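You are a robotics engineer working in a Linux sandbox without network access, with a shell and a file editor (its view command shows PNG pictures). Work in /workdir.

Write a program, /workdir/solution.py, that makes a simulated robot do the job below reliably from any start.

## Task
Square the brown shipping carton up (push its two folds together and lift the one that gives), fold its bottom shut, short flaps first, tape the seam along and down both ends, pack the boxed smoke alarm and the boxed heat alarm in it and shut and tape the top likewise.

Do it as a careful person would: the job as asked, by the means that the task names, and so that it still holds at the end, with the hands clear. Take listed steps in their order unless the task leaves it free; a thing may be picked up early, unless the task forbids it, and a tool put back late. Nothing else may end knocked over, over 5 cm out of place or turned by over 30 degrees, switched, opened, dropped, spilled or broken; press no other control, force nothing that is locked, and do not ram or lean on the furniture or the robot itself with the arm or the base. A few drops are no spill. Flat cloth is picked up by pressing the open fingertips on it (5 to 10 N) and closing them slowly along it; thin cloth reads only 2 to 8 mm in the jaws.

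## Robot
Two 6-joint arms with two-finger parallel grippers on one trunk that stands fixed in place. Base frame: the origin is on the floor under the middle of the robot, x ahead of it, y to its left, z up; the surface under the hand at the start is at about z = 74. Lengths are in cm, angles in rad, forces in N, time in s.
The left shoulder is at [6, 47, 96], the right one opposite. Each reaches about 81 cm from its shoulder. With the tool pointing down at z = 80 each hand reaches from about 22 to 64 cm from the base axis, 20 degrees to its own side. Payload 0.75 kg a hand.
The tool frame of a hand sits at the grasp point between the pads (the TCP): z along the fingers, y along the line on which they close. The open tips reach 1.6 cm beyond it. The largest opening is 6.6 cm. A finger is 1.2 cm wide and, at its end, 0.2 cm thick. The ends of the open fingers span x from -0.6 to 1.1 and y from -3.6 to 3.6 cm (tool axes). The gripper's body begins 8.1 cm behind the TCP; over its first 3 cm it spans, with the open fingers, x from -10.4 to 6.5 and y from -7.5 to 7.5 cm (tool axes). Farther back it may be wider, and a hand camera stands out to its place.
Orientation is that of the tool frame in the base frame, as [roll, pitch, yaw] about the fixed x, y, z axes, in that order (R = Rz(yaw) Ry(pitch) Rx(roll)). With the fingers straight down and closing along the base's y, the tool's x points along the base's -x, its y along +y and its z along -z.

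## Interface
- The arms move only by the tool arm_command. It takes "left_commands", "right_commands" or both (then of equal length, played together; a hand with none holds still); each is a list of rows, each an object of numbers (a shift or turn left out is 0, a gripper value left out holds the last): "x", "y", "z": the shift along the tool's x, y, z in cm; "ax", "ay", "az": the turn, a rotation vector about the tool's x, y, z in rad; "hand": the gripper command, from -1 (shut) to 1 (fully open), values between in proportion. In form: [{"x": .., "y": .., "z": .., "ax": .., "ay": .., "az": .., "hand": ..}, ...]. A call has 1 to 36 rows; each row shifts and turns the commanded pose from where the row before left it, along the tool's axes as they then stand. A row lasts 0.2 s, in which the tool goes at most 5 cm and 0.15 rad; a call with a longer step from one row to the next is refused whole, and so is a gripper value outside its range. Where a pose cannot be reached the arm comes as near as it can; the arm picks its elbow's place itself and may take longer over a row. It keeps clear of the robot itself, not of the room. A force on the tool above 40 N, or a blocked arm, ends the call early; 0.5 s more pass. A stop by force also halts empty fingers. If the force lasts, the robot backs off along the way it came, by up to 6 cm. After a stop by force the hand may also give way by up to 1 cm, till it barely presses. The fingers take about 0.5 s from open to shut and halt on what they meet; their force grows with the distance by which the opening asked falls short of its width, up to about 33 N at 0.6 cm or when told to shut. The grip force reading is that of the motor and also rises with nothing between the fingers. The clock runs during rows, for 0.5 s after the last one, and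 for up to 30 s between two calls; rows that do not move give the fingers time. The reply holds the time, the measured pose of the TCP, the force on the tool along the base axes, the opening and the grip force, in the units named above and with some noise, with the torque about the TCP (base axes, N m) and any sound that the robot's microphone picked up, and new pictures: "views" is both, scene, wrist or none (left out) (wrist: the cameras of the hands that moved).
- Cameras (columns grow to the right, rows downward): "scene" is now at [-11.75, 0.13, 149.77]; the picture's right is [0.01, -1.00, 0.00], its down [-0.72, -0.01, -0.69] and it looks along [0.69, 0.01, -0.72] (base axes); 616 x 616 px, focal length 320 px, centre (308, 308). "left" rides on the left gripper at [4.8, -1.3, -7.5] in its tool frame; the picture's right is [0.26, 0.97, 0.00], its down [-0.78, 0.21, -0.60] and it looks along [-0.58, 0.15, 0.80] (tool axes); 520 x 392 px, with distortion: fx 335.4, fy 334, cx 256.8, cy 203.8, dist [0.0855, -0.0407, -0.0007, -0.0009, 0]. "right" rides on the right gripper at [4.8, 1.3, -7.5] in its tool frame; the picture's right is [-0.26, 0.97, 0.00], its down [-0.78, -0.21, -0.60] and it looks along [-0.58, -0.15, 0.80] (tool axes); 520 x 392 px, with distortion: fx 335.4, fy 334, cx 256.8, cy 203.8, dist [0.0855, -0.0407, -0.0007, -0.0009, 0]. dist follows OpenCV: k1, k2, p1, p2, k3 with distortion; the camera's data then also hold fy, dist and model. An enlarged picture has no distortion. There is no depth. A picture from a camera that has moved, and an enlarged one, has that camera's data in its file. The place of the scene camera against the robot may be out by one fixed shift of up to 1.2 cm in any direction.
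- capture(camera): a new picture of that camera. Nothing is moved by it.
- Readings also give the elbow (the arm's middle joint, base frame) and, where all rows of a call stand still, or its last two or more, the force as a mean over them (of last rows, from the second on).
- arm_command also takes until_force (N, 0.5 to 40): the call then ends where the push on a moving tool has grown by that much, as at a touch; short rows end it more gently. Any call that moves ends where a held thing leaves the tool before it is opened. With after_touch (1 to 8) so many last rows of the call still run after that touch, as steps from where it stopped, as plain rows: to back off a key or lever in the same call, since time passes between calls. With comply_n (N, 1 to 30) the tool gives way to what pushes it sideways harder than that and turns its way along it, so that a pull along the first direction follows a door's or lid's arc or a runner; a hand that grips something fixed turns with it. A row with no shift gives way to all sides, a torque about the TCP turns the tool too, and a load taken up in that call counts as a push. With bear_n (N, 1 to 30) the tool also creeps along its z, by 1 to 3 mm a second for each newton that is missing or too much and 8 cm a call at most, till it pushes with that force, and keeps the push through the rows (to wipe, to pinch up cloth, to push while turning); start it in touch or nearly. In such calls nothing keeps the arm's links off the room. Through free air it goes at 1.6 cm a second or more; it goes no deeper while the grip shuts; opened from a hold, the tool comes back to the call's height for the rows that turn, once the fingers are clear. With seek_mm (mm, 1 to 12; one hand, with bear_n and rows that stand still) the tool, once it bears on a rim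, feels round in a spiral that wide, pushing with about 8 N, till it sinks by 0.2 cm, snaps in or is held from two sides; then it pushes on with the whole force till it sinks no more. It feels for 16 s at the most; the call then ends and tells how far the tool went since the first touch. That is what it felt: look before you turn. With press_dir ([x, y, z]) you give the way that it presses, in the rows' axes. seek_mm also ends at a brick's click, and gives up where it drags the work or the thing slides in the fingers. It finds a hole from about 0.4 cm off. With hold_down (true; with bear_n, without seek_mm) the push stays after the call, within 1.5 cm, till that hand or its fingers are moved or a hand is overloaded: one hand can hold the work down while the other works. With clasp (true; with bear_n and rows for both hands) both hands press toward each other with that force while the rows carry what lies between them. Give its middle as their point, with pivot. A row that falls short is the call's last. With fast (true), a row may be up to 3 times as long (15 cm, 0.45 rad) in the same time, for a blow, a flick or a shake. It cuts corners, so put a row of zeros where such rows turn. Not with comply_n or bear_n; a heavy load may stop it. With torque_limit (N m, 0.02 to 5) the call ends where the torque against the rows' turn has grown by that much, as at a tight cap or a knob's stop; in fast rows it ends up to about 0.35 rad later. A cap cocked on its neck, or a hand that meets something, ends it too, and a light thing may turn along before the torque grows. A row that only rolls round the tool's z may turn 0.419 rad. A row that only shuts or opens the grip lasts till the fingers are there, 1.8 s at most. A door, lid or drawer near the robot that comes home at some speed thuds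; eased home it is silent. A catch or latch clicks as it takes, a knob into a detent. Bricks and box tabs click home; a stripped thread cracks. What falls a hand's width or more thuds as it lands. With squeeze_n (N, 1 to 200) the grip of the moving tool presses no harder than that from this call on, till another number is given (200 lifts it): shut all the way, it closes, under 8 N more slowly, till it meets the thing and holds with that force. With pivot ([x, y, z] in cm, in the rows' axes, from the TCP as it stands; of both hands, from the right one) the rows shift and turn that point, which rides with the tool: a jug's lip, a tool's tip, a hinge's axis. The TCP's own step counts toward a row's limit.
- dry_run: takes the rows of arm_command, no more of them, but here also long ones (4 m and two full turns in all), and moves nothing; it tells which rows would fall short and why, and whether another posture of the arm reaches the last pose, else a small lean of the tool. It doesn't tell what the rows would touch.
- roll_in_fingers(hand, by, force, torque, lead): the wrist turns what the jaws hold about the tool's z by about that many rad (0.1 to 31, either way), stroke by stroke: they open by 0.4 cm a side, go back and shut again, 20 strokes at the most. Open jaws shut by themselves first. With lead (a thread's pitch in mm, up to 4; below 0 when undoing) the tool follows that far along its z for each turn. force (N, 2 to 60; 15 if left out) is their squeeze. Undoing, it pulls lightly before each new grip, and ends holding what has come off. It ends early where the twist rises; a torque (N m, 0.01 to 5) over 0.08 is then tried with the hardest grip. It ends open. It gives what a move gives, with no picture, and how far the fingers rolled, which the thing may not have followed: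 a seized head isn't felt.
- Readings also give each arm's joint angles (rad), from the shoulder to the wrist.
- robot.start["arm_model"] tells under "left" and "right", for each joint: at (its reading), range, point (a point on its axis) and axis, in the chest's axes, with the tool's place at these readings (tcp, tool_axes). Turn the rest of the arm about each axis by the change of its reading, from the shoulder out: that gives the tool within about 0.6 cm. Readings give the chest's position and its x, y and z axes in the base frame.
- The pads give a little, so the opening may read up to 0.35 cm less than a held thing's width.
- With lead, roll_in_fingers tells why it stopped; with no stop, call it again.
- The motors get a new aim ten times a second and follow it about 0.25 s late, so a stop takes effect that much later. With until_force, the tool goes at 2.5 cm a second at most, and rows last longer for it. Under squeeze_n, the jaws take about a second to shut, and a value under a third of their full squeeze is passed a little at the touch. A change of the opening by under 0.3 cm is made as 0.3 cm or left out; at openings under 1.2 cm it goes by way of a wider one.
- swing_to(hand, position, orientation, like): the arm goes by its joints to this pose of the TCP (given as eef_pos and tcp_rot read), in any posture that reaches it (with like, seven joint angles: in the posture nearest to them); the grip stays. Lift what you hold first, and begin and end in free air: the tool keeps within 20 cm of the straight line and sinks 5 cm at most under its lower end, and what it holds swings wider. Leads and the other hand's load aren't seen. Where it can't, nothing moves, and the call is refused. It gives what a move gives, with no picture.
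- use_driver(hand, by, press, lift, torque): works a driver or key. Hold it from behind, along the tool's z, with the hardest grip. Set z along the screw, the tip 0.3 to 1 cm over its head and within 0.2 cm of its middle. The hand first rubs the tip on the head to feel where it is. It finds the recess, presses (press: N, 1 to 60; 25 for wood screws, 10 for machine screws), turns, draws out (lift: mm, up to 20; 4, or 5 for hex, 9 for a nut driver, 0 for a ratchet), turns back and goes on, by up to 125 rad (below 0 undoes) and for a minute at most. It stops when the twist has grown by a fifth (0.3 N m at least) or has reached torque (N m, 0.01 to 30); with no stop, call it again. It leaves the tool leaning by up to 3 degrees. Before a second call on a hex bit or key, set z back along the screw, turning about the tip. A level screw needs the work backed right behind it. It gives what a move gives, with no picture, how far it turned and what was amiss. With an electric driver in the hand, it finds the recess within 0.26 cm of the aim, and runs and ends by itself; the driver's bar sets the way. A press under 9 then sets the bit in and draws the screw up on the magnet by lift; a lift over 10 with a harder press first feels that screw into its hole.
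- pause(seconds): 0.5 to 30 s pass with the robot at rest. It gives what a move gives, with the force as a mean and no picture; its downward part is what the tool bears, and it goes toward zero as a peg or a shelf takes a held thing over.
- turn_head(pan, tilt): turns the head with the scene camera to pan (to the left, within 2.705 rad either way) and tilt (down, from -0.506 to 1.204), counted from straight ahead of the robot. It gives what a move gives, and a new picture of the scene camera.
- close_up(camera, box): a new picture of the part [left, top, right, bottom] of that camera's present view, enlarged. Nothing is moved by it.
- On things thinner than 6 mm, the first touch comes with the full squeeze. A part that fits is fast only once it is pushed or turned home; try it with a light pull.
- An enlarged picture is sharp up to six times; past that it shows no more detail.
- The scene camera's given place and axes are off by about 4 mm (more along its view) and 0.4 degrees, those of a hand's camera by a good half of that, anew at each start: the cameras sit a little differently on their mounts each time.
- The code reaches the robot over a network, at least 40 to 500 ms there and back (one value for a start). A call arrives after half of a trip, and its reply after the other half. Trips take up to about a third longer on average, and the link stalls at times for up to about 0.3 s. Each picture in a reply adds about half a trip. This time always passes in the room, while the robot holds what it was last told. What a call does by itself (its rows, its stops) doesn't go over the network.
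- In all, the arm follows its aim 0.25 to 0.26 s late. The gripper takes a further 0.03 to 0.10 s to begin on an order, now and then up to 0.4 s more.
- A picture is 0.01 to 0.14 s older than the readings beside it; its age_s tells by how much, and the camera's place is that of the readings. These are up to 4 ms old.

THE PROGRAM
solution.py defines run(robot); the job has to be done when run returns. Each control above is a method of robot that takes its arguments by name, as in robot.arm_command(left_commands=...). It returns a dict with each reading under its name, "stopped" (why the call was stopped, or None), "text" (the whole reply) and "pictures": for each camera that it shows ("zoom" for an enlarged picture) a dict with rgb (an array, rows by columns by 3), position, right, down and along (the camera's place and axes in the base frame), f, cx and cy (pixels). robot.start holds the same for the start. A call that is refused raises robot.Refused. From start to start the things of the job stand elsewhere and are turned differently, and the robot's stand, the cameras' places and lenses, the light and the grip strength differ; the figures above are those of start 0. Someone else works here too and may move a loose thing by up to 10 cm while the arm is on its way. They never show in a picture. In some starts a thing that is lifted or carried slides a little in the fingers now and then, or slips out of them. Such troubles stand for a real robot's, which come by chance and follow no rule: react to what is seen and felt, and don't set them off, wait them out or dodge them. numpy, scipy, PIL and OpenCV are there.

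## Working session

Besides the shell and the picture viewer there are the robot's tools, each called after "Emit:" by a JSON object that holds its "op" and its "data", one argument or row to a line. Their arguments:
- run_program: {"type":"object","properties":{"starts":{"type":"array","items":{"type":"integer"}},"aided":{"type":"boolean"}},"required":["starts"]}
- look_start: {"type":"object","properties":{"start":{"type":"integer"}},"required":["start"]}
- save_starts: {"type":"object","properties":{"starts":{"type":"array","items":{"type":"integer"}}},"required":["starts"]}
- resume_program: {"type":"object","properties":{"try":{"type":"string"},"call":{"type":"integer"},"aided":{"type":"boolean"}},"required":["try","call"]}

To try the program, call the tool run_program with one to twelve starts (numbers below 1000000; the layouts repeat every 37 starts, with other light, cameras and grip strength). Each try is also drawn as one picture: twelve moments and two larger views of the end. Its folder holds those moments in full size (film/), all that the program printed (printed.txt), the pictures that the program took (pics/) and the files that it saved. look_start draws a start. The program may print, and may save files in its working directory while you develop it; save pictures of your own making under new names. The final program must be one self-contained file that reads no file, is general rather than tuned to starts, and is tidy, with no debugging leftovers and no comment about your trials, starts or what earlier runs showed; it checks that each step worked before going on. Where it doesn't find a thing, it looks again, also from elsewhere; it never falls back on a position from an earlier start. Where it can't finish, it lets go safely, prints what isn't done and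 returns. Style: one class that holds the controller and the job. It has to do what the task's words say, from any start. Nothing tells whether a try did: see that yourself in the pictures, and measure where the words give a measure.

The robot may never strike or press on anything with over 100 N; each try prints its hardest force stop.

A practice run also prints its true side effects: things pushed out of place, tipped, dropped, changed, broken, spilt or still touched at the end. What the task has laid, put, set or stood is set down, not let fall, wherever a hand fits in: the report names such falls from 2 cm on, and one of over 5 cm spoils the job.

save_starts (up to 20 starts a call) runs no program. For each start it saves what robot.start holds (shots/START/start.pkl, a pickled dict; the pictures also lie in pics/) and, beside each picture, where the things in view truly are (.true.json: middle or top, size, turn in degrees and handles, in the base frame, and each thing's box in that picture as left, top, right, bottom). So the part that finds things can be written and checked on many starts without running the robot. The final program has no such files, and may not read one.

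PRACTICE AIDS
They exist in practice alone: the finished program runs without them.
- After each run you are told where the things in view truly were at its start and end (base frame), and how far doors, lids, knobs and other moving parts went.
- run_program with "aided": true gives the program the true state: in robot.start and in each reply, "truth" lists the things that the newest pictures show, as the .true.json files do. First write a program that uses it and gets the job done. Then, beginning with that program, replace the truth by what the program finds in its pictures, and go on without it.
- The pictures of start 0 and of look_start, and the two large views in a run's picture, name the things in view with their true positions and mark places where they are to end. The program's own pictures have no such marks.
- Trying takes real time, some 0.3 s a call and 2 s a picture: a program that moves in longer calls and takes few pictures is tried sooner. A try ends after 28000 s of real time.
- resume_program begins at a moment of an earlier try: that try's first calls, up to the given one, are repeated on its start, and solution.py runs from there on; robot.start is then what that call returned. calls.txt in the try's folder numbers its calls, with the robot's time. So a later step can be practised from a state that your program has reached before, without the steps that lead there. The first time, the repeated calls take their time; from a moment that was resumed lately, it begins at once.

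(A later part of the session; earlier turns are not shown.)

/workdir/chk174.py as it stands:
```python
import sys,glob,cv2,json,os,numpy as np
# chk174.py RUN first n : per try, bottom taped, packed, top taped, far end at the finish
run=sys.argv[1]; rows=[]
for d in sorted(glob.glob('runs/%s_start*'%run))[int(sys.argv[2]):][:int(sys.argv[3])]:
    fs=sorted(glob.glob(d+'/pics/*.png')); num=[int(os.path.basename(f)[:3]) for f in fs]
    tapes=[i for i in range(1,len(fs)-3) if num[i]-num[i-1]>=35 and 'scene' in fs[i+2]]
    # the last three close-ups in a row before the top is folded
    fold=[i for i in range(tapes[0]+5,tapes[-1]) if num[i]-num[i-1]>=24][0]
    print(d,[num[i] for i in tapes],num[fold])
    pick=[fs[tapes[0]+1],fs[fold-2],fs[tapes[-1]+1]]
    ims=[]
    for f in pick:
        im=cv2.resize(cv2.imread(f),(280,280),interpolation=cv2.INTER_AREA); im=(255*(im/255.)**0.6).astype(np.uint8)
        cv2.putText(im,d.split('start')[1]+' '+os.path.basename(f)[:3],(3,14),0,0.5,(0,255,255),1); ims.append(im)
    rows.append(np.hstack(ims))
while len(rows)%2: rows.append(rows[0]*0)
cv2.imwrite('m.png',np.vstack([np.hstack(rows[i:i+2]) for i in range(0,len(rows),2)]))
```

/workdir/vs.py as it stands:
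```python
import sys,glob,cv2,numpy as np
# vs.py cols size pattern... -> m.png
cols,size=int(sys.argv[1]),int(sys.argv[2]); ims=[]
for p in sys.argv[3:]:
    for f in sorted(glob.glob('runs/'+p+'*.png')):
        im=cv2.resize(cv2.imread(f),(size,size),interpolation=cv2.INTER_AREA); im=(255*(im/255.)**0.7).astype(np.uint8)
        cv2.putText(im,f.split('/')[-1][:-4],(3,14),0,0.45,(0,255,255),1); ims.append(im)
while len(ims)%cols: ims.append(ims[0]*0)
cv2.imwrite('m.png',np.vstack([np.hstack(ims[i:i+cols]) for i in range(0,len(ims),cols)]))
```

View /workdir/runs/175_start195/film.png

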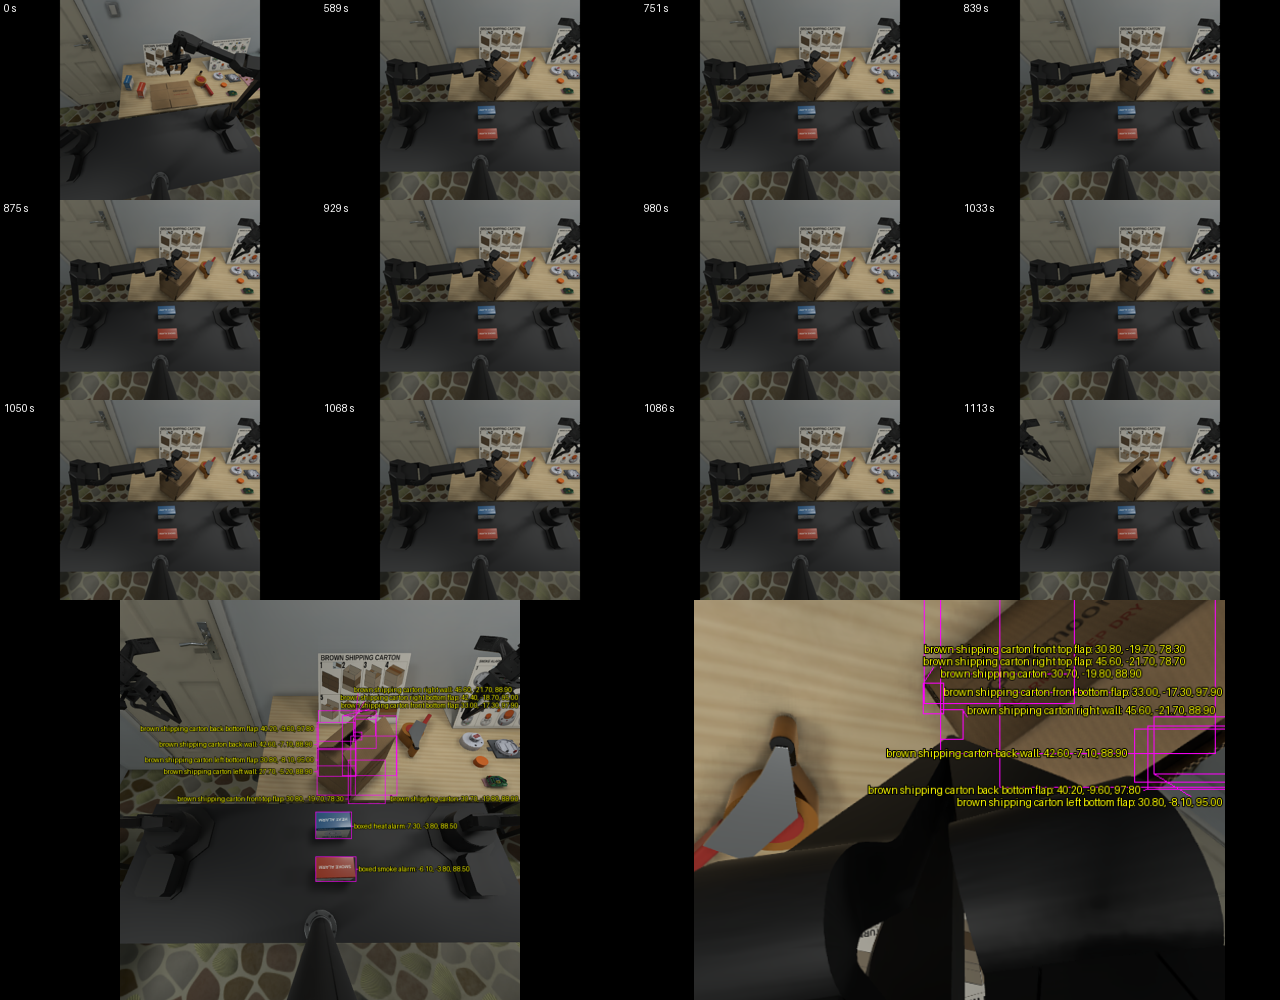

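```bash
cd /workdir && python3 vs.py 5 330 174_start195/pics/xxx 175_start195/pics/280 175_start195/pics/284 175_start195/pics/291 175_start195/pics/318 175_start195/pics/320 175_start195/pics/326 175_start195/pics/332 175_start195/pics/372 175_start195/pics/381 175_start195/pics/383 175_start195/pics/385 175_start195/pics/387 175_start195/pics/428 175_start195/pics/448 175_start195/pics/729; sed -n 296,350p solution.py; sed -n 880,975p solution.py
```

```text
def box_shape(colour, band):
    x, y, z = BOX / vec(2, 2, 1)

    def shape(eye):
        sides = [cuboid([end], (-y, y), (0, z)) for end in (-x, x) if eye[0] / end > 1]
        return {colour: [cuboid((-x, x), (-y, y), (z - band, z))] + sides}
    return shape


def fallen_box_shape(colour):
    """A box on one of its broad faces, its top toward y."""
    x, z, y = BOX / vec(2, 1, 2)

    def shape(eye):
        sides = [cuboid([end], (-y, y), (0, z)) for end in (-x, x) if eye[0] / end > 1]
        sides += [cuboid((-x, x), [end], (0, z)) for end in (-y, y) if eye[1] / end > 1]
        return {colour: [cuboid((-x, x), (y - BAND, y), [z])] + sides, "white": [cuboid((-x, x), (-y, y - BAND), [z])]}
    return shape


def cylinder(x, y, radius, zs):
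    return np.array([(x + radius * cos(a), y + radius * sin(a), z) for z in zs for a in range(0, 360, 15)])


def gun_shape(eye):
    handle = np.array([(x, -1.69 + 1.2 * cos(a), 2.9 + 1.8 * sin(a))
                       for x in (-15.35, -2.2) for a in range(0, 360, 30)])
    roll, roller = cylinder(3.8, 0.92, 5.35, (0.55, 5.35)), cylinder(*GUN_ROLLER[:2], 1.1, (0.55, 5.35))
    if abs(unit(eye)[2]) < 0.3:  # edge on
        return {"handle": [handle], "tape": [np.vstack([roll, roller])]}
    return {"handle": [handle], "roll": [roll]}


def flipped_gun_shape(eye):
    """The gun upside down, with its side plate over the roll."""
    shape = {colour: [solid * vec(1, -1, -1) + 2 * GUN_MIDDLE for solid in solids]
             for colour, solids in gun_shape(UP).items()}
    return {**shape, "white": [np.array([(14, 5, 5.7), (6.2, -2.4, 5.7), (-3.5, -1.8, 5.7), (-3.5, 3.6, 5.7)])]}


def standing_gun_shape(rot, height):
    """The gun on the rim of its roll and the end of its handle; it is turned by `rot`, its middle that high."""
    solids = {**gun_shape(UP), "tape": [cylinder(*GUN_ROLLER[:2], 1.1, (0.55, 5.35))]}
    shape = {colour: [(solid - GUN_MIDDLE) @ rot.T + height * UP] for colour, (solid,) in solids.items()}
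    return lambda eye: shape


STANDING_GUNS = standing_gun_shape(ry(-20.4) @ rx(-90), 4.9), standing_gun_shape(ry(-6.4) @ rx(90), 4.6)


def tube_shape(eye, angle):
    """The carton lying on a long wall, its short walls at that angle; flat, it has its middle at the origin."""
    angle = np.clip(angle, 0, 135)
            if all(sum(seen[0] == hand for seen in sightings) >= 7 for hand in SIDE):
                self.overview = None
                return
        raise Trouble("the fingertips were not seen clearly")

    def find(self, name, shape, spots, yaws, forms=((),), guess=None):
        """Looks for a thing where it is expected, then all over, then with the head turned; gives place and form."""
        for gaze in ((), (), (0.35, 0.95), (-0.45, 0.95)):
            if gaze:
                self.face(*gaze)
            guess = guess or self.look().search(shape, spots, yaws, forms)
            *found, share = self.look_at(shape, *guess).fit(shape, *guess) if guess else [0]
            if gaze:
                self.face()
            if share > 0.3 and found[0].distance(guess[0]) < 5:
                self.seen[name] = (lambda eye: shape(eye, *found[1:])), found[0]
                return found
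            guess = None
        raise Trouble(f"the {name} was not found")

    def confirm(self, name):
        """Checks that a thing is where it was found, as far as the hands next to it let that be seen."""
        shape, place = self.seen[name]
        view = self.look_at(shape, place)
        best = view.fit(shape, place)[0]
        (area, share), (best_area, _) = view.cover(shape, place), view.cover(shape, best)
        leeway = 1.2 if name == "carton" else 0.5
        if share < 0.05 or best_area > min(1.1 * area + 1.5, area + 18) and best.distance(place) > leeway:
            raise Trouble(f"the {name} has been moved")

    def find_box(self, name):
        return self.find(name, box_shape(BOXES[name], self.bands[name]), BOX_SPOTS, range(0, 180, 30))[0]

    def find_fallen(self, name):
        """The place of a box or the gun if it looks more as if it had fallen over than as it should."""
        def best(shape):
            guess = self.look().search(shape, spots, range(0, 360, 30), [()])
            return (shape, *self.look_at(shape, *guess).fit(shape, *guess)) if guess else (shape, None, 0)

        if name not in self.astray:
            return None
        if name in BOXES:
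            usual, spots = box_shape(BOXES[name], self.bands[name]), BOX_SPOTS
            shapes = [fallen_box_shape(BOXES[name])]
        else:
            usual, spots, shapes = gun_shape, GUN_SPOTS, [flipped_gun_shape, *STANDING_GUNS]
        shape, place, share = max(map(best, shapes), key=lambda found: found[2])
        if share < max(best(usual)[2] + 0.1, 0.2):
            return None
        self.seen[name] = shape, place
        return place

    def find_gun(self):
        return self.find("tape gun", gun_shape, GUN_SPOTS, range(-180, 180, 20))[0]

    def find_tube(self, guess=None):
        """The place of the lying carton, and the angle of its short walls."""
        spots = cuboid(range(24, 60, 4), range(-44, 24, 4), [TABLE])
        tube, angle = self.find("carton", tube_shape, spots, range(-45, 46, 15), [[2], [25], [55], [88]], guess)
        return tube, np.clip(angle, 0, 135)

    def find_carton(self, end, is_open=False):
        """Notes where the carton stands with that end up; gives how far its upper long flaps are bent in."""
        spots = cuboid(range(22, 60, 3), range(-36, 20, 3), [HINGES[end]])
        shape, bend = partial(carton_shape, hinges=HINGES[end]), 0 if is_open else 62
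        place = self.carton.level(HINGES[end])
        yaws = place.yaw + np.arange(-45, 46, 15)
        self.carton, bend = self.find("carton", shape, spots, yaws, [[bend]], (place, bend))
        return bend

    # ------------------------------------------------------------------------ the boxes

    @staticmethod
    def on_box(place, grasp, height=0.0, jaw=0.0, weight=BOX_WEIGHT):
        """The aim for a grasp, which is given in the box's frame, with the box that high over the place."""
        return Aim(place.at(*grasp.pos) + height * UP, place.rot @ grasp.rot, jaw, np.r_[weight * UP, 0, 0, 0])

    def before_box(self, place, grasp, height):
        """The open hand drawn back from a grasp along its fingers, until it is that much higher."""
        aim = self.on_box(place, grasp, 0, OPEN, 0)
        return aim.shifted(height * aim.rot[:, 2] / aim.rot[2, 2])

    def other_boxes(self, name):
        return [self.seen[other][1] for other in self.unpacked if other != name]

    def plan_parking(self, box, others, slot):
        """The hand, the grasp and the place in the slot with which a box is moved most easily."""
        plans = []
        for hand, yaw, lean, tilt in product(SIDE, (0, 180), range(-50, 51, 10), (0, -8, 8)):
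            grasp = Aim(vec(0, 0, BOX[2] - 1.8), rz(yaw) @ rx(tilt) @ ry(lean) @ DOWN)
            aim = self.on_box(box, grasp)
            taking = joint_margin(hand, [self.before_box(box, grasp, 9), aim, drawn_in(hand, aim.shifted(12 * UP))])
            if taking < 0:
                continue
            points = outline_at(aim)
            room = min([clearance(points, other, BOX) for other in others] + [points[:, 2].min() - TABLE])
```

View /workdir/m.png

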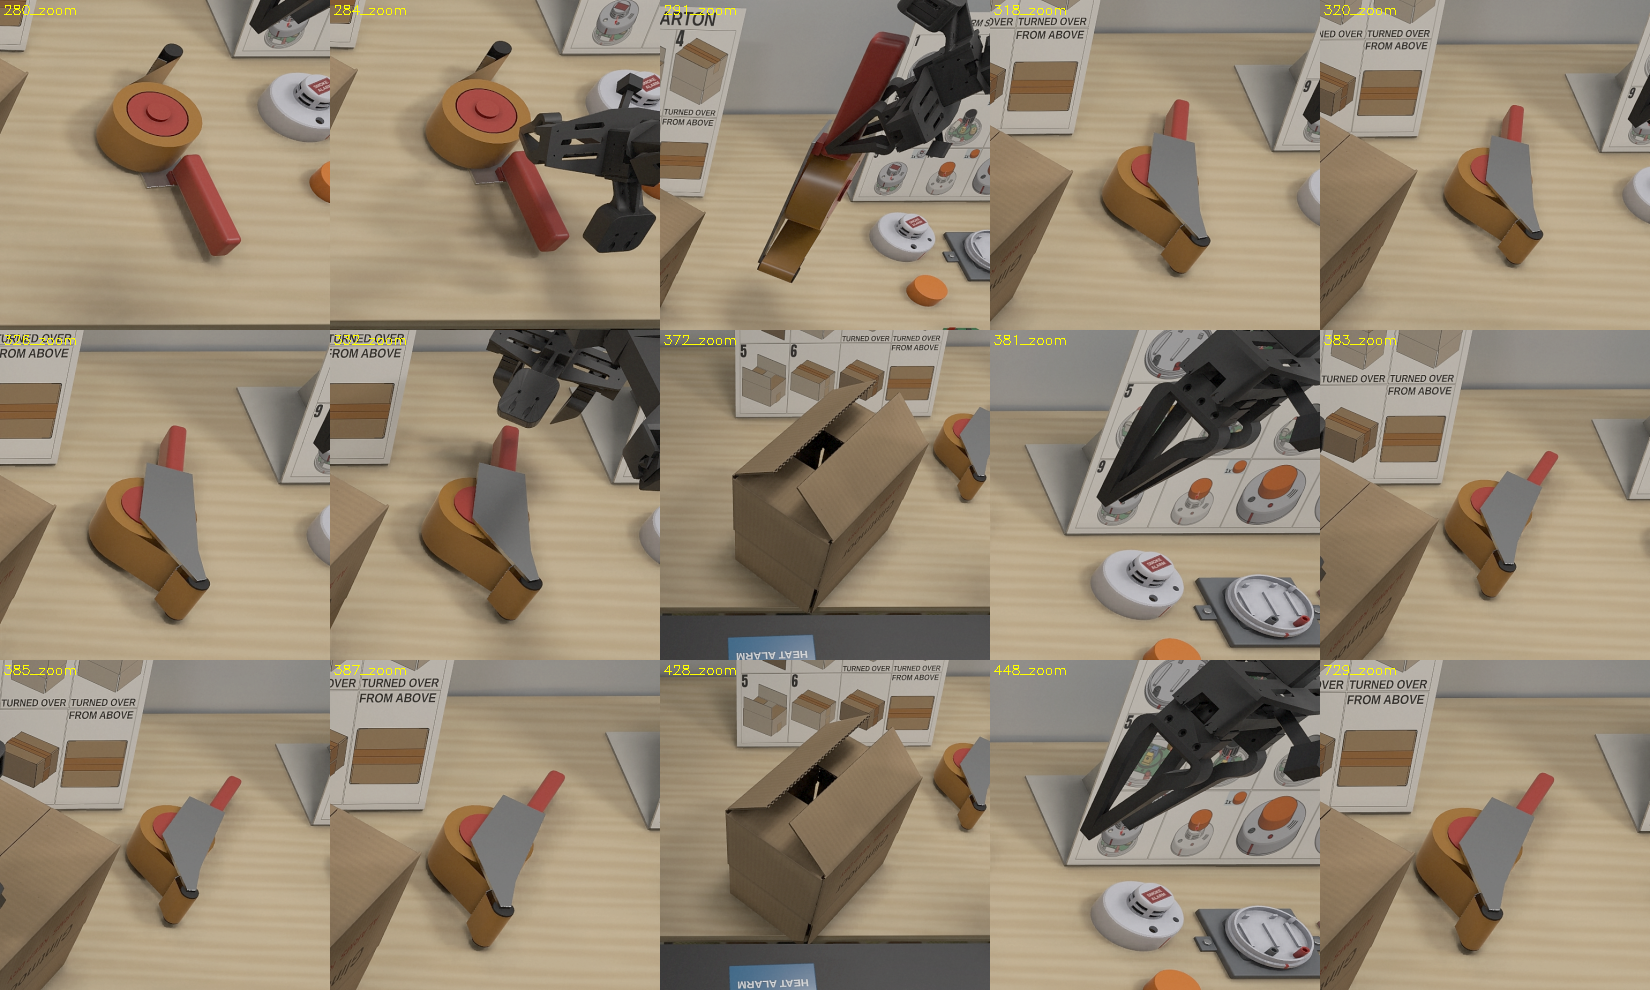

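```bash
cd /workdir && sed -n 1455,1793p solution.py
```

```text
        if bend < 30:
            raise Trouble("the flaps did not stay folded")

    # ------------------------------------------------------------------------ taping

    @staticmethod
    def gun_aim(place, height=0.0, jaw=0.0, weight=GUN_WEIGHT):
        """The right hand on the handle of the gun, which is that high over the place."""
        return Aim.touching(place.at(*GUN_MIDDLE) + height * UP, place.rot @ GUN_GRASP.rot,
                            (GUN_MIDDLE - GUN_GRASP.pos) @ GUN_GRASP.rot, jaw, weight * UP)

    def within_reach(self, gun):
        """The gun turned about its handle by as little as keeps the arm off its limits and off the robot's body."""
        handle = gun.at(*GUN_GRASP.pos)
        for twist in (0, 6, 12, 18, -6, -12, -18):
            place = Place(handle + rz(twist) @ (gun.origin - handle), gun.yaw + twist)
            aims = [self.gun_aim(place, height) for height in (0, 7, 30)]
            x, y, _ = aims[0].pos - HAND * aims[0].rot[:, 2]
            if joint_margin("right", aims) > 0.12 and (x > WRIST_ROOM[0] or y < WRIST_ROOM[1]):
                return place
        return None

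    @staticmethod
    def on_butt(place, side, yaw, angle, pitch, height=0.0, jaw=0.0):
        """The right hand on the end of the handle, which is raised about the gun's tip by that angle."""
        spot = place.at(GUN_TIP - GUN_SPAN * cos(angle), side * GUN_GRASP.pos[1],
                        GUN_MIDDLE[2] * cos(angle) + GUN_SPAN * sin(angle) + height)
        return Aim(spot, place.rot @ ry(pitch) @ rz(yaw) @ DOWN, jaw, np.r_[GUN_WEIGHT * sin(angle) * UP, 0, 0, 0])

    def relay_gun(self, gun, side):
        """Lifts the gun so that it hangs, turns it, and lays it down in its place; side is -1 if it is upside down."""
        def taking(yaw, pitch, twist):
            return partial(self.on_butt, gun.raised(0 if side > 0 else -HANDLE_DIP), side, yaw + twist, pitch=pitch)

        def laying(yaw, twist, angle, height=0.0, jaw=0.0):
            home = Place(self.gun_home.origin, self.gun_home.yaw + twist)
            return self.on_butt(home, 1, yaw + 90 - 90 * side, angle, np.interp(angle, [0, 90], [15, -30]), height, jaw)

        def lay_down():
            """The pads keep the gun from hanging straight, so the hand first swings its tip well forward."""
            self.travel(right=laying(yaw, home_twist, 15, 31))
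            self.travel(right=laying(yaw, home_twist, 90, 7))
            self.move(1.0, right=laying(yaw, home_twist, 90, 1.5))
            self.touch_down("right")
            self.move(1.5, right=[laying(yaw, home_twist, angle) for angle in range(84, 0, -5)])
            self.touch_down("right")
            self.release("right", 5.5)
            self.move(2.0, right=laying(yaw, home_twist, 0, 20, 5.5))
            self.go_home("right")

        def ease(option):
            yaw, pitch, twist, home_twist = option
            up = [taking(yaw, pitch, twist)(0, height=height) for height in (0, 18, 36)]
            down = [laying(yaw, home_twist, *stage) for stage in ((15, 31), (90,), (60,), (30,), (0,))]
            room = min(clearance(outline_at(up[0]), *block) for block in (DECK_BLOCK, ARM_BLOCK))
            margin = min(joint_margin("right", up), joint_margin("right", down), room / 10, 0.3)
            return margin - (abs(pitch) / 3 + abs(twist) + abs(home_twist)) / 200

        yaw, pitch, twist, home_twist = max(product((0, 180), (0, -20, 12, 20), (0, -12, 12), (0, -15, 15)), key=ease)
        at = taking(yaw, pitch, twist)
        self.astray.add("tape gun")
        self.travel(right=at(0, height=20, jaw=5.5))
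        self.move(right=at(0, height=7, jaw=5.5))
        self.settle("right")
        self.confirm("tape gun")
        self.move(1.0, right=at(0, jaw=5.5))
        self.settle("right")
        self.grip("right", HANDLE, lay_down)
        self.move(1.5, right=at(0, height=34))
        lay_down()

    def topple_gun(self, gun):
        """Pushes over a gun that stands on its roll, toward the free part of the table."""
        def way(lean, yaw):
            return [Aim.touching(gun.at(3.5, side * y, z), gun.rot @ rx(side * lean) @ rz(yaw) @ DOWN, TIP, 0)
                    for y, z in ((-7, 22), (-6, 8), (-2.5, 8), (5, 9.5), (5, 22))]

        side = np.sign(gun.local(GUN_LANE.toward(self.gun_home, 0.5).origin)[1])
        ways = [way(*option) for option in product((25, 12, 0), (0, 180))]
        hover, *push = max(ways, key=lambda way: min(joint_margin("right", way), 0.15))
        self.travel(right=hover)
        self.move(1.2, right=push)
        self.go_home("right")

    def ready_gun(self):
        """Sees to it that the gun lies the right way up and can be taken; gives its place."""
        for _ in range(4):
            fallen = self.find_fallen("tape gun")
            gun = fallen or self.find_gun()
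            if not fallen and self.within_reach(gun):
                return gun
            if self.seen["tape gun"][0] in STANDING_GUNS:
                self.topple_gun(gun)
            else:
                self.relay_gun(gun, -1 if fallen else 1)
        raise Trouble("the tape gun lies so that it cannot be taken")

    def take_gun(self, gun):
        place = self.within_reach(gun)
        self.astray.add("tape gun")
        hover, grasp = (self.gun_aim(place, height, 5.5, 0) for height in (7, 0))
        self.travel(right=hover.shifted(14 * UP))
        self.move(right=hover)
        self.settle("right")
        self.confirm("tape gun")
        self.move(1.0, right=grasp)
        self.settle("right")
        self.grip("right", HANDLE, self.return_gun)
        self.gun_grasp = GUN_GRASP
        self.move(1.0, right=self.gun_aim(place, 6))
        self.move(right=self.gun_aim(place, 30))

    def return_gun(self):
        """Lowers the gun well away from the other things, if the wrist allows, and carries it low to its place."""
        place = self.within_reach(self.gun_home) or self.gun_home
        lane = GUN_LANE if joint_margin("right", [self.gun_aim(low, 9) for low in (GUN_LANE, place)]) > 0 else place
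        self.travel(right=self.gun_aim(lane, 30))
        self.move(2.5, right=[self.gun_aim(lane, 9), self.gun_aim(place, 9), self.gun_aim(place, 3)])
        self.settle("right")
        self.move(0.5, right=self.gun_aim(place, 0.6 + self.gun_grasp.pos[2] - GUN_GRASP.pos[2]))
        self.touch_down("right")
        self.release("right", 5.5)
        self.move(2.0, right=self.aim["right"].shifted(20 * UP))
        self.go_home("right")
        self.astray.remove("tape gun")

    @property
    def roller(self):
        return (GUN_ROLLER - self.gun_grasp.pos) @ self.gun_grasp.rot

    def rolling(self, along, height, tilt, force=(0, 0), frame=None):
        """The gun upright, tilted forward by `tilt`, its roller at that point of the seam's plane."""
        frame = frame or self.carton
        gun = frame.rot @ rx(-tilt) @ -np.eye(3)[::-1]
        push = frame.rot @ vec(0, *force)
        give = GUN_GIVE * (push @ gun[:, 1]) * gun[:, 1]
        spot = frame.at(GUN_DRIFT * (END + along), along, height)
        aim = Aim.touching(spot + give, gun @ self.gun_grasp.rot, self.roller, 0, push)
        weight = np.r_[GUN_WEIGHT * UP, np.cross(gun @ (GUN_MIDDLE - self.gun_grasp.pos), GUN_WEIGHT * UP) / 100]
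        return aim._replace(wrench=aim.wrench + weight)

    def measure_gun(self):
        """Holds the gun upright and edge on to the camera, and sees how it sits in the fingers."""
        self.gun_grasp = GUN_GRASP._replace(rot=ry(-GUN_SAG) @ GUN_GRASP.rot)
        self.travel(right=self.rolling(0, 0, 0, frame=Place(vec(38, -40, TABLE + 14), 51)))
        view = self.look(self.aim["right"].pos - 4 * UP, 21)
        self.gun_grasp, share = view.fit_grasp(gun_shape, self.measured("right"), self.gun_grasp)
        sag = np.degrees(np.linalg.norm(rotvec(self.gun_grasp.rot @ GUN_GRASP.rot.T)))
        if share < 0.25 or sag > 13 or np.linalg.norm(self.gun_grasp.pos - GUN_GRASP.pos) > 1.6:
            raise Trouble("the tape gun has slid in the fingers")

    def roll(self, *legs, speed=0.8, limit=2.8):
        """Rolls through the legs; gives how far the roller ends from the last one (along, height)."""
        self.move(speed, right=[self.rolling(*leg) for leg in legs])
        aim = self.aim["right"]
        miss = (self.tool_point("right", self.roller) - aim.pos - aim.rot @ self.roller) @ self.carton.rot
        if np.linalg.norm(miss) > limit:
            raise Trouble("the roller left its track")
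        return miss[1:]

    def hold_from_side(self):
        def aim(x, y, z, push=0):
            return Aim.touching(self.carton.at(x, y, z), self.carton.rot @ rz(120) @ leaning("right", 40),
                                LOWER_CORNER, 0, -push * UP)

        self.lift(3, "left")
        self.move(left=self.aim["left"].shifted(self.carton.rot @ vec(0, 8, 6)))
        self.travel(left=aim(7, 9, 9))
        self.move(1.5, left=[aim(6, 4, 3), aim(6, 4, 0.6), aim(6, 4, 0.6, 12)])

    def stick_tape(self):
        """Sticks the tape low on the first end wall, which takes it only near its middle; gives the roller's place."""
        start, middle = self.rolling(-END - ROLLER - 3, 3, 0), self.carton
        self.travel(right=start.shifted(vec(-3, -10, 0)))
        self.move(2.0, right=start)
        self.heard.clear()
        for lane in (0, 0.9, -0.9):
            self.carton, wall, press = Place(middle.at(lane, 0, 0), middle.yaw), -END - ROLLER, (8, 0)
            self.move(2.0, right=self.rolling(wall - 2, TAIL, -5))
            self.settle("right", limit=4)
            wall += self.roll((wall, TAIL, -5), (wall, TAIL, -5, press))[0]
            wall += self.roll((wall, TAIL, -5, press), (wall, -1.5, -5, press))[0]
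            if self.heard[-2:] == ["rip", "rip"]:
                return wall
            self.roll((wall - 1, -1.5, -5), (wall - 3, -1.5, -5))
        raise Trouble("the tape did not stick to the first end wall")

    def roll_up(self, wall):
        """Rolls up the first end wall and over its edge; gives the roller's place there."""
        for height in np.arange(0, 3.7, 0.4):
            if self.roll((wall, height, -5, (8, 0)), limit=7)[0] > 2:
                break
        self.heard.clear()
        top = ROLLER + 1.5 * BOARD
        top += self.roll((wall + 3.2, height, -5), (wall + 3.2, top, -5, (0, -8)))[1]
        return wall + END + ROLLER, top

    def roll_over(self, edge, top):
        """Rolls on until the roller has dropped over the far edge; gives the wall's place and the roller's lag.

        The tape's pull and the friction of the joints hold it up by that much more than usual.
        """
        levels = [0.0]
        for beyond in (-1.5, *np.arange(-0.7, 3, 0.5)):
            tilt = np.interp(beyond, [-1.5, -0.7], [50, 56])
            ahead, above = self.roll((edge + beyond, top, tilt, (0, -8)), limit=4.5)
            if above < -1.1 or levels[-1] - 0.2 < above < max(levels) - 0.7:
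                return edge + beyond + ahead - 0.75, max(above + 1.5, -0.3)
            levels.append(above)
        raise Trouble("the roller did not get to the end of the seam")

    def roll_down(self, wall, brink):
        """Rolls down the far wall from the height of its brink, and tilts the gun back until its blade cuts.

        The roller is drawn clear of the edge before it presses, or it would climb back over it.
        """
        tail, push = self.ending
        press, rips = (-push, 0), self.heard.count("rip")
        wall += self.roll((wall + 0.5, brink + 0.4, 58, (0, -8)), (wall, brink - 0.9, 62, (-4, -3)),
                          (wall, brink - 1.8, 65, press))[0]
        if "snap" in self.heard:
            raise Trouble("the tape broke")
        for low in brink + tail - vec(0, 0.8, 1.6):
            miss = self.roll((wall, low, 65, press))
            if self.heard.count("rip") > rips + 1:
                break
        wall, low = vec(wall, low) + miss * vec(1, -1)
        self.heard.clear()
        for tilt in (56, *range(48, 20, -4)):
            self.roll((wall, low, tilt, (-5, 0)), limit=4)
            if "snap" in self.heard:
                break
        self.roll((wall + 1, low, tilt), (wall + 3, low, tilt), (wall + 3, 6, 30), speed=1.5)

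    def lay_tape(self):
        """Lays one strip. The gun droops in the pads as it tilts, and does so further once the roller hangs free."""
        self.measure_gun()
        middle, top = self.roll_up(self.stick_tape())
        top += self.roll((middle - 3, top, -5, (1, -8)))[1]
        self.hold_from_side()
        droop = self.roll((middle + 5, top, 17, (1, -8)), (middle + 9, top, 35, (1, -8)))[1]
        wall, lag = self.roll_over(middle + END, top + droop)
        self.roll_down(wall, top - ROLLER - BOARD + 2 * droop - 1.8 * lag)

    def hold_shut(self, end):
        """Presses both long flaps down with the open left fingertips, near the end of the seam.

        If one finger misses its flap, the other one shoves the carton toward it.
        """
        def aim(height, push=0.0):
            return Aim.touching(carton.at(self.gaps[end], 7.5, 0.6 + height), carton.rot @ leaning("left", 35),
                                LOWER_CORNER, OPEN, -push * UP)

        carton = self.carton
        self.travel(left=aim(12))
        self.move(left=aim(7.5))
        self.settle("left")
        self.confirm("carton")
        self.move(1.2, left=[aim(5), aim(2.5, 5), aim(0, 9), aim(0, 12)])
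        self.find_carton(end)
        shove = carton.local(self.carton.origin)[0]
        if abs(shove) > 1:
            self.gaps[end] += np.copysign(0.4, shove)
            raise Trouble("a long flap was not pressed down")

    def tape(self, end):
        if end not in self.taped:
            self.slide(TAPING, end)
            self.hold_shut(end)
            self.take_gun(self.ready_gun())
            self.lay_tape()
            self.taped.add(end)
            self.lift(5, "left")
            self.go_home("left")
            self.move(right=self.rolling(0, 8, 30))
            self.return_gun()
        if not self.shows_tape(end):
            self.taped.remove(end)
            self.ending = next(self.endings)
            raise Trouble("the tape has a gap or ends short")
        self.tidy_gun()

    def tidy_gun(self):
        """Makes sure that the gun lies as it did at first."""
        for tries_left in (2, 1, 0):
            gun = self.ready_gun()
            if gun.distance(self.gun_home) < 3.5 and abs(wrap(gun.yaw - self.gun_home.yaw)) < 22:
                return
            if tries_left:
                self.take_gun(gun)
                self.return_gun()
        raise Trouble("the tape gun is not back in its place")

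    def shows_tape(self, end):
        """Whether tape, more orange than the board beside it, shows all along the seam and down the near end wall."""
        def orange(lanes, y, z):
            return np.median(view.sample(view.tint, np.array([self.carton.at(x, y, z) for x in lanes])) @ vec(0, 1, 1))

        self.find_carton(end)
        view = self.look(self.carton.origin, 18)
        strip = [(y, 1.5 * BOARD) for y in np.arange(-11, 11.1, 0.5)] + [(END, -z) for z in np.arange(1.1, 6.2, 0.5)]
        contrast = [orange((-1, 0, 1), *spot) - orange((-7, -6, -5, 5, 6, 7), *spot) for spot in strip]
        return sliding_window_view(contrast, 4).max(axis=1).min() > 0.17

    # ------------------------------------------------------------------------ the job

    def get_ready(self):
        for hand in SIDE:
            self.swing(hand, self.reading(hand).shifted(UP))
        self.go_home(*SIDE)
        self.calibrate()
        self.gun_home = self.find_gun()

    def steps(self):
        return [("getting ready", lambda: self.persist(self.get_ready)),
                ("setting the boxes aside", lambda: self.persist(self.park_boxes, tries=8)),
                ("squaring the carton up", lambda: self.persist(self.square_up, tries=8)),
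                ("standing the carton bottom up", lambda: self.persist(self.stand_up)),
                ("folding the bottom shut", lambda: self.persist(self.fold_shut, "bottom")),
                ("taping the bottom", lambda: self.persist(self.tape, "bottom", tries=8)),
                ("turning the carton over", lambda: self.persist(self.turn_over)),
                ("packing the alarms", self.pack),
                ("folding the top shut", lambda: self.persist(self.fold_shut, "top")),
                ("taping the top", lambda: self.persist(self.tape, "top", tries=8))]

    def run(self):
        steps = self.steps()
        for index, (_, step) in enumerate(steps):
            try:
                step()
            except (Trouble, self.robot.Refused) as trouble:
                print(f"Not done, because {trouble}: " + ", ".join(name for name, _ in steps[index:]) + ".")
                with suppress(Trouble, self.robot.Refused):
                    self.clear_hands()
                return


def run(robot):
    CartonPacker(robot).run()
```

```bash
cd /workdir && mkdir -p hold && mv runs/175_start195 hold/ && python3 chk174.py 175 0 12 > /dev/null; mv hold/175_start195 runs/; cat runs/175_*/printed.txt; cat build.py; cat src/z_dev.py; cat lg.py; cat ed.py
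```

```text
Not done, because the tape gun lies so that it cannot be taken: taping the bottom, turning the carton over, packing the alarms, folding the top shut, taping the top.
import sys,glob,re
# build.py final | build.py [first last] [cp=run:call] [truth=0] [notes=a,b] [x=file]
parts=''.join(open(f).read() for f in sorted(glob.glob('src/[a-f]_*.py')))
a=sys.argv[1:]
if a==['final']:
    parts=re.sub(r'\n *self\.(note|checkpoint)\(.*','',parts)
    open('solution.py','w').write(parts.rstrip()+'\n'); sys.exit()
o=dict(x.split('=') for x in a if '=' in x); n=[int(x) for x in a if '=' not in x]
cfg=''
if n: cfg+='FIRST,LAST=%d,%d\n'%tuple(n)
if 'cp' in o:
    r,c=o['cp'].split(':'); f=glob.glob('runs/%s*/cp_%03d_*'%(r,int(c)))[0]; print(f); cfg+='STATE=%r\n'%open(f).read()
if 'loud' in o: cfg+='LOUD=True\n'
if 'notes' in o: cfg+='NOTES=%r\n'%[x for x in o['notes'].split(',') if x]
open('solution.py','w').write(parts+open('src/z_dev.py').read().replace('#CONFIG',cfg)+(open(o['x']).read() if 'x' in o else ''))

# ============================================================================ DEV
import sys, base64, json, pickle, time, traceback
np.set_printoptions(precision=2, suppress=True, linewidth=170)
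STATE, FIRST, LAST, NOTES, LOUD = None, 0, 99, True, False
#CONFIG


def fmt(x):
    if isinstance(x, Place): return '(%.1f %.1f %.1f|%.0f)' % (*x.origin, x.yaw)
    if isinstance(x, (float, np.floating)): return '%.2f' % x
    return str(x)


def log(*a, loud=False):
    s = ' '.join(map(fmt, a)); open('log.txt', 'a').write(s + '\n')
    if loud or LOUD: print(s)


class Counting:
    def __init__(self, robot, n):
        self._r, self.n, self.start, self.Refused, self.heard, self.T, self.pic = robot, n, robot.start, robot.Refused, [], {}, None

    def __getattr__(self, name):
        def call(**kw):
            self.n += 1
            r = getattr(self._r, name)(**kw)
            if r.get('pictures'):
                self.pic = next(iter(r['pictures'].values())); self.truth = r.get('truth') or []
                self.T = {t['name'].replace('brown shipping carton ', ''): t for t in self.truth}
            for l in r['text'].split('\n'):
                if l.startswith('heard'):
                    self.heard.append(l[7:])
                    if set(l[7:].replace(',', ' ').split()) - {'rip', 'snap'}: log('  HEARD', self.n, l[:100], loud=True)
                elif name not in ('dry_run', 'capture', 'close_up', 'turn_head') and not l.startswith(('hardest', 'stops so', 'time', 'left_', 'right_', 'chest', 'head', 'left joints', 'right joints', 'truth')) and l.strip():
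                    log('  TEXT', self.n, l[:110], loud='left the tool' not in l)
            return r
        return call


def true_place(T, name, guess):
    if name in BOXES:
        t = T['boxed ' + name]; return Place(vec(*t['centre'][:2], t['foot_top_z'][0]), guess.yaw + wrap(t['yaw'] - guess.yaw, 180))
    if name == 'tape gun':
        t = T['red tape gun']; return Place(vec(*t['centre'][:2], TABLE), t['yaw'])
    if name == 'carton' and guess.origin[2] > 75: return true_carton(T, guess)
    t = T['inside']; p = Place(vec(*t['top'][:2], TABLE), t['yaw'] + 90)
    return Place(p.at(5.7, -8.5, 0), p.yaw)


class Dev(CartonPacker):
    def save(self, tag, **more):
        cam, name = self.robot.pic, 'g%03d_%s' % (self.robot.n, tag.replace(' ', '_'))
        cv2.imwrite(name + '.png', cam['rgb'][:, :, ::-1])
        json.dump({k: (v.tolist() if hasattr(v, 'tolist') else v) for k, v in cam.items() if k != 'rgb'} | {'truth': self.robot.truth, 'corr': self.correction.tolist(), 'tint': self.table_tint.tolist(), 'read': {k: v for k, v in self.reply.items() if k.startswith(('left', 'right'))}} | more, open(name + '.json', 'w'))

    def state(self):
        T = self.robot.T; g = lambda n, k='now': T.get(n, {}).get(k)
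        try: c = fmt(true_carton(T, self.carton))
        except Exception: c = ''
        r = lambda x: '-' if x is None else '%.0f' % x
        if 'back wall' in T and 'left wall' in T and abs(g('left wall', 'centre')[2] - 88.9) > 0.5 and (g('left bottom flap') or 0) < 5: c += ' %s %s' % (np.array(g('left wall', 'centre')), np.array(g('back wall', 'centre')))
        return f"| {c} wall {r(g('left wall'))} B {' '.join(r(g(n + ' bottom flap')) for n in ('left', 'right', 'front', 'back'))} T {' '.join(r(g(n + ' top flap')) for n in ('left', 'right', 'front', 'back'))}" + self.gun_state()

    def gun_state(self):
        t = self.robot.T.get('red tape gun')
        if not t or t['centre'][2] < 82 or 'handles' not in t: return ''
        try: K = true_carton(self.robot.T, self.carton)
        except Exception: return ''
        c, h = K.local(np.array(t['centre']))[0], K.local(np.array(t['handles'][0]))[0]
        return ' gun x %.1f tilt %s' % (c + (c - h) * 1.5, t.get('tilt'))

    def note(self, tag, *a, loud=False):
        s = ''
        if tag == 'seen':
            if isinstance(a[1], Place):
                self.save(a[0], place=[*a[1].origin, a[1].yaw])
                try:
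                    t = true_place(self.robot.T, a[0], a[1]); e = (a[1].origin - t.origin)[:2]; s = 'ERR %.2f %.2f %.1f' % (*e, wrap(a[1].yaw - t.yaw))
                    if a[0] in ('carton', 'lying carton'): s += ' ' + self.state()
                except Exception: pass
        elif tag in ('tip', 'box held', 'gun held'): self.save(tag, offset=[o.tolist() for o in self.offset.values()])
        elif tag == 'still': self.save(tag, place=[*a[0].origin, a[0].yaw])
        elif tag not in ('roll', 'calibrated') and not tag.startswith('q ') and (NOTES is True or any(tag.startswith(n) for n in NOTES) or tag in ('end', 'failed', 'retry')):
            self.look(self.carton.origin if self.carton else vec(38, -10, 80), 30); self.save(tag); s = self.state()
        log(self.robot.n, tag, *a, ' '.join(self.robot.heard), s, loud=loud); self.robot.heard.clear()

    def checkpoint(self, tag):
        st = {k: v for k, v in self.__dict__.items() if k not in ('robot', 'reply', 'overview', 'put_back', 'gun_rest', 'rises', 'endings', 'seen')}
        plain = lambda v: ({'_t': type(v).__name__, 'v': tuple(v)} if isinstance(v, (Aim, Place)) else {k: plain(x) for k, x in v.items()} if isinstance(v, dict) else v)
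        open('cp_%03d_%s.b64' % (self.robot.n, tag.replace(' ', '_')), 'wb').write(base64.b64encode(pickle.dumps((self.robot.n, plain(st)))))
        log('==', self.robot.n, 't=%.0f' % self.reply['time'], tag)


def true_carton(T, guess):
    yaws = [np.degrees(np.arctan2(t['axis'][1], t['axis'][0])) for n, t in T.items() if 'flap' in n and n[0] in 'fb']
    yaws = yaws or [np.degrees(np.arctan2(t['axis'][1], t['axis'][0])) + 90 for n, t in T.items() if 'flap' in n]
    yaw = guess.yaw + np.mean([wrap(y + 90 - guess.yaw, 180) for y in yaws])
    walls = {n: np.array(T[n]['centre']) for n in ('left wall', 'right wall', 'back wall', 'brown shipping carton') if n in T}
    for a, b in (('left wall', 'right wall'), ('back wall', 'brown shipping carton')):
        if a in walls and b in walls: return Place((walls[a] + walls[b]) / 2, yaw)
    cs = []
    for n, w in walls.items():
        d = rz(yaw) @ (vec(0, 12.17, 0) if n[0] in 'lr' else vec(8.67, 0, 0))
        cs.append(min((w + d, w - d), key=lambda c: np.linalg.norm((c - guess.origin)[:2])))
    return Place(np.mean(cs, axis=0), yaw)


def run(robot):
    n, st = pickle.loads(base64.b64decode(STATE)) if STATE else (0, {})
    job = Dev(Counting(robot, n))
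    rich = lambda v: ({'Aim': Aim, 'Place': Place}[v['_t']](*v['v']) if '_t' in v else {k: rich(x) for k, x in v.items()}) if isinstance(v, dict) else v
    job.__dict__.update(rich(st))
    if 'gun_rest' in st: job.gun_home = job.gun_rest
    try:
        if 'custom' in globals(): return custom(job)
        for i, (name, step) in enumerate(job.steps()):
            if FIRST <= i <= LAST:
                job.checkpoint('%d %s' % (i, name)); step()
        job.checkpoint('%d end' % (LAST + 1)); job.note('end', loud=True)
    except Exception:
        log('FAILED', repr(sys.exc_info()[1])[:200], [f'{f.name}:{f.lineno}' for f in traceback.extract_tb(sys.exc_info()[2])][1:], loud=True); job.note('failed', loud=True)
import sys,glob,re
# lg.py RUN [regex] : the lines of each start's log that match
for f in sorted(glob.glob('runs/%s_*/log.txt'%sys.argv[1])):
    print('---',f.split('/')[1])
    for l in open(f):
        if re.search(sys.argv[2] if len(sys.argv)>2 else 'retry|FAILED|failed|HEARD|TEXT|end ',l): print(l.rstrip()[:int(sys.argv[3]) if len(sys.argv)>3 else 200])
def sub(f,a,b,n=1):
    f='src/'+f+'.py'; s=open(f).read(); assert a in s,(f,a); open(f,'w').write(s.replace(a,b,n))
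def between(f,a,b,new):
    f='src/'+f+'.py'; s=open(f).read(); i=s.index(a); j=s.index(b,i+1) if b else len(s); open(f,'w').write(s[:i]+new+s[j:])
```

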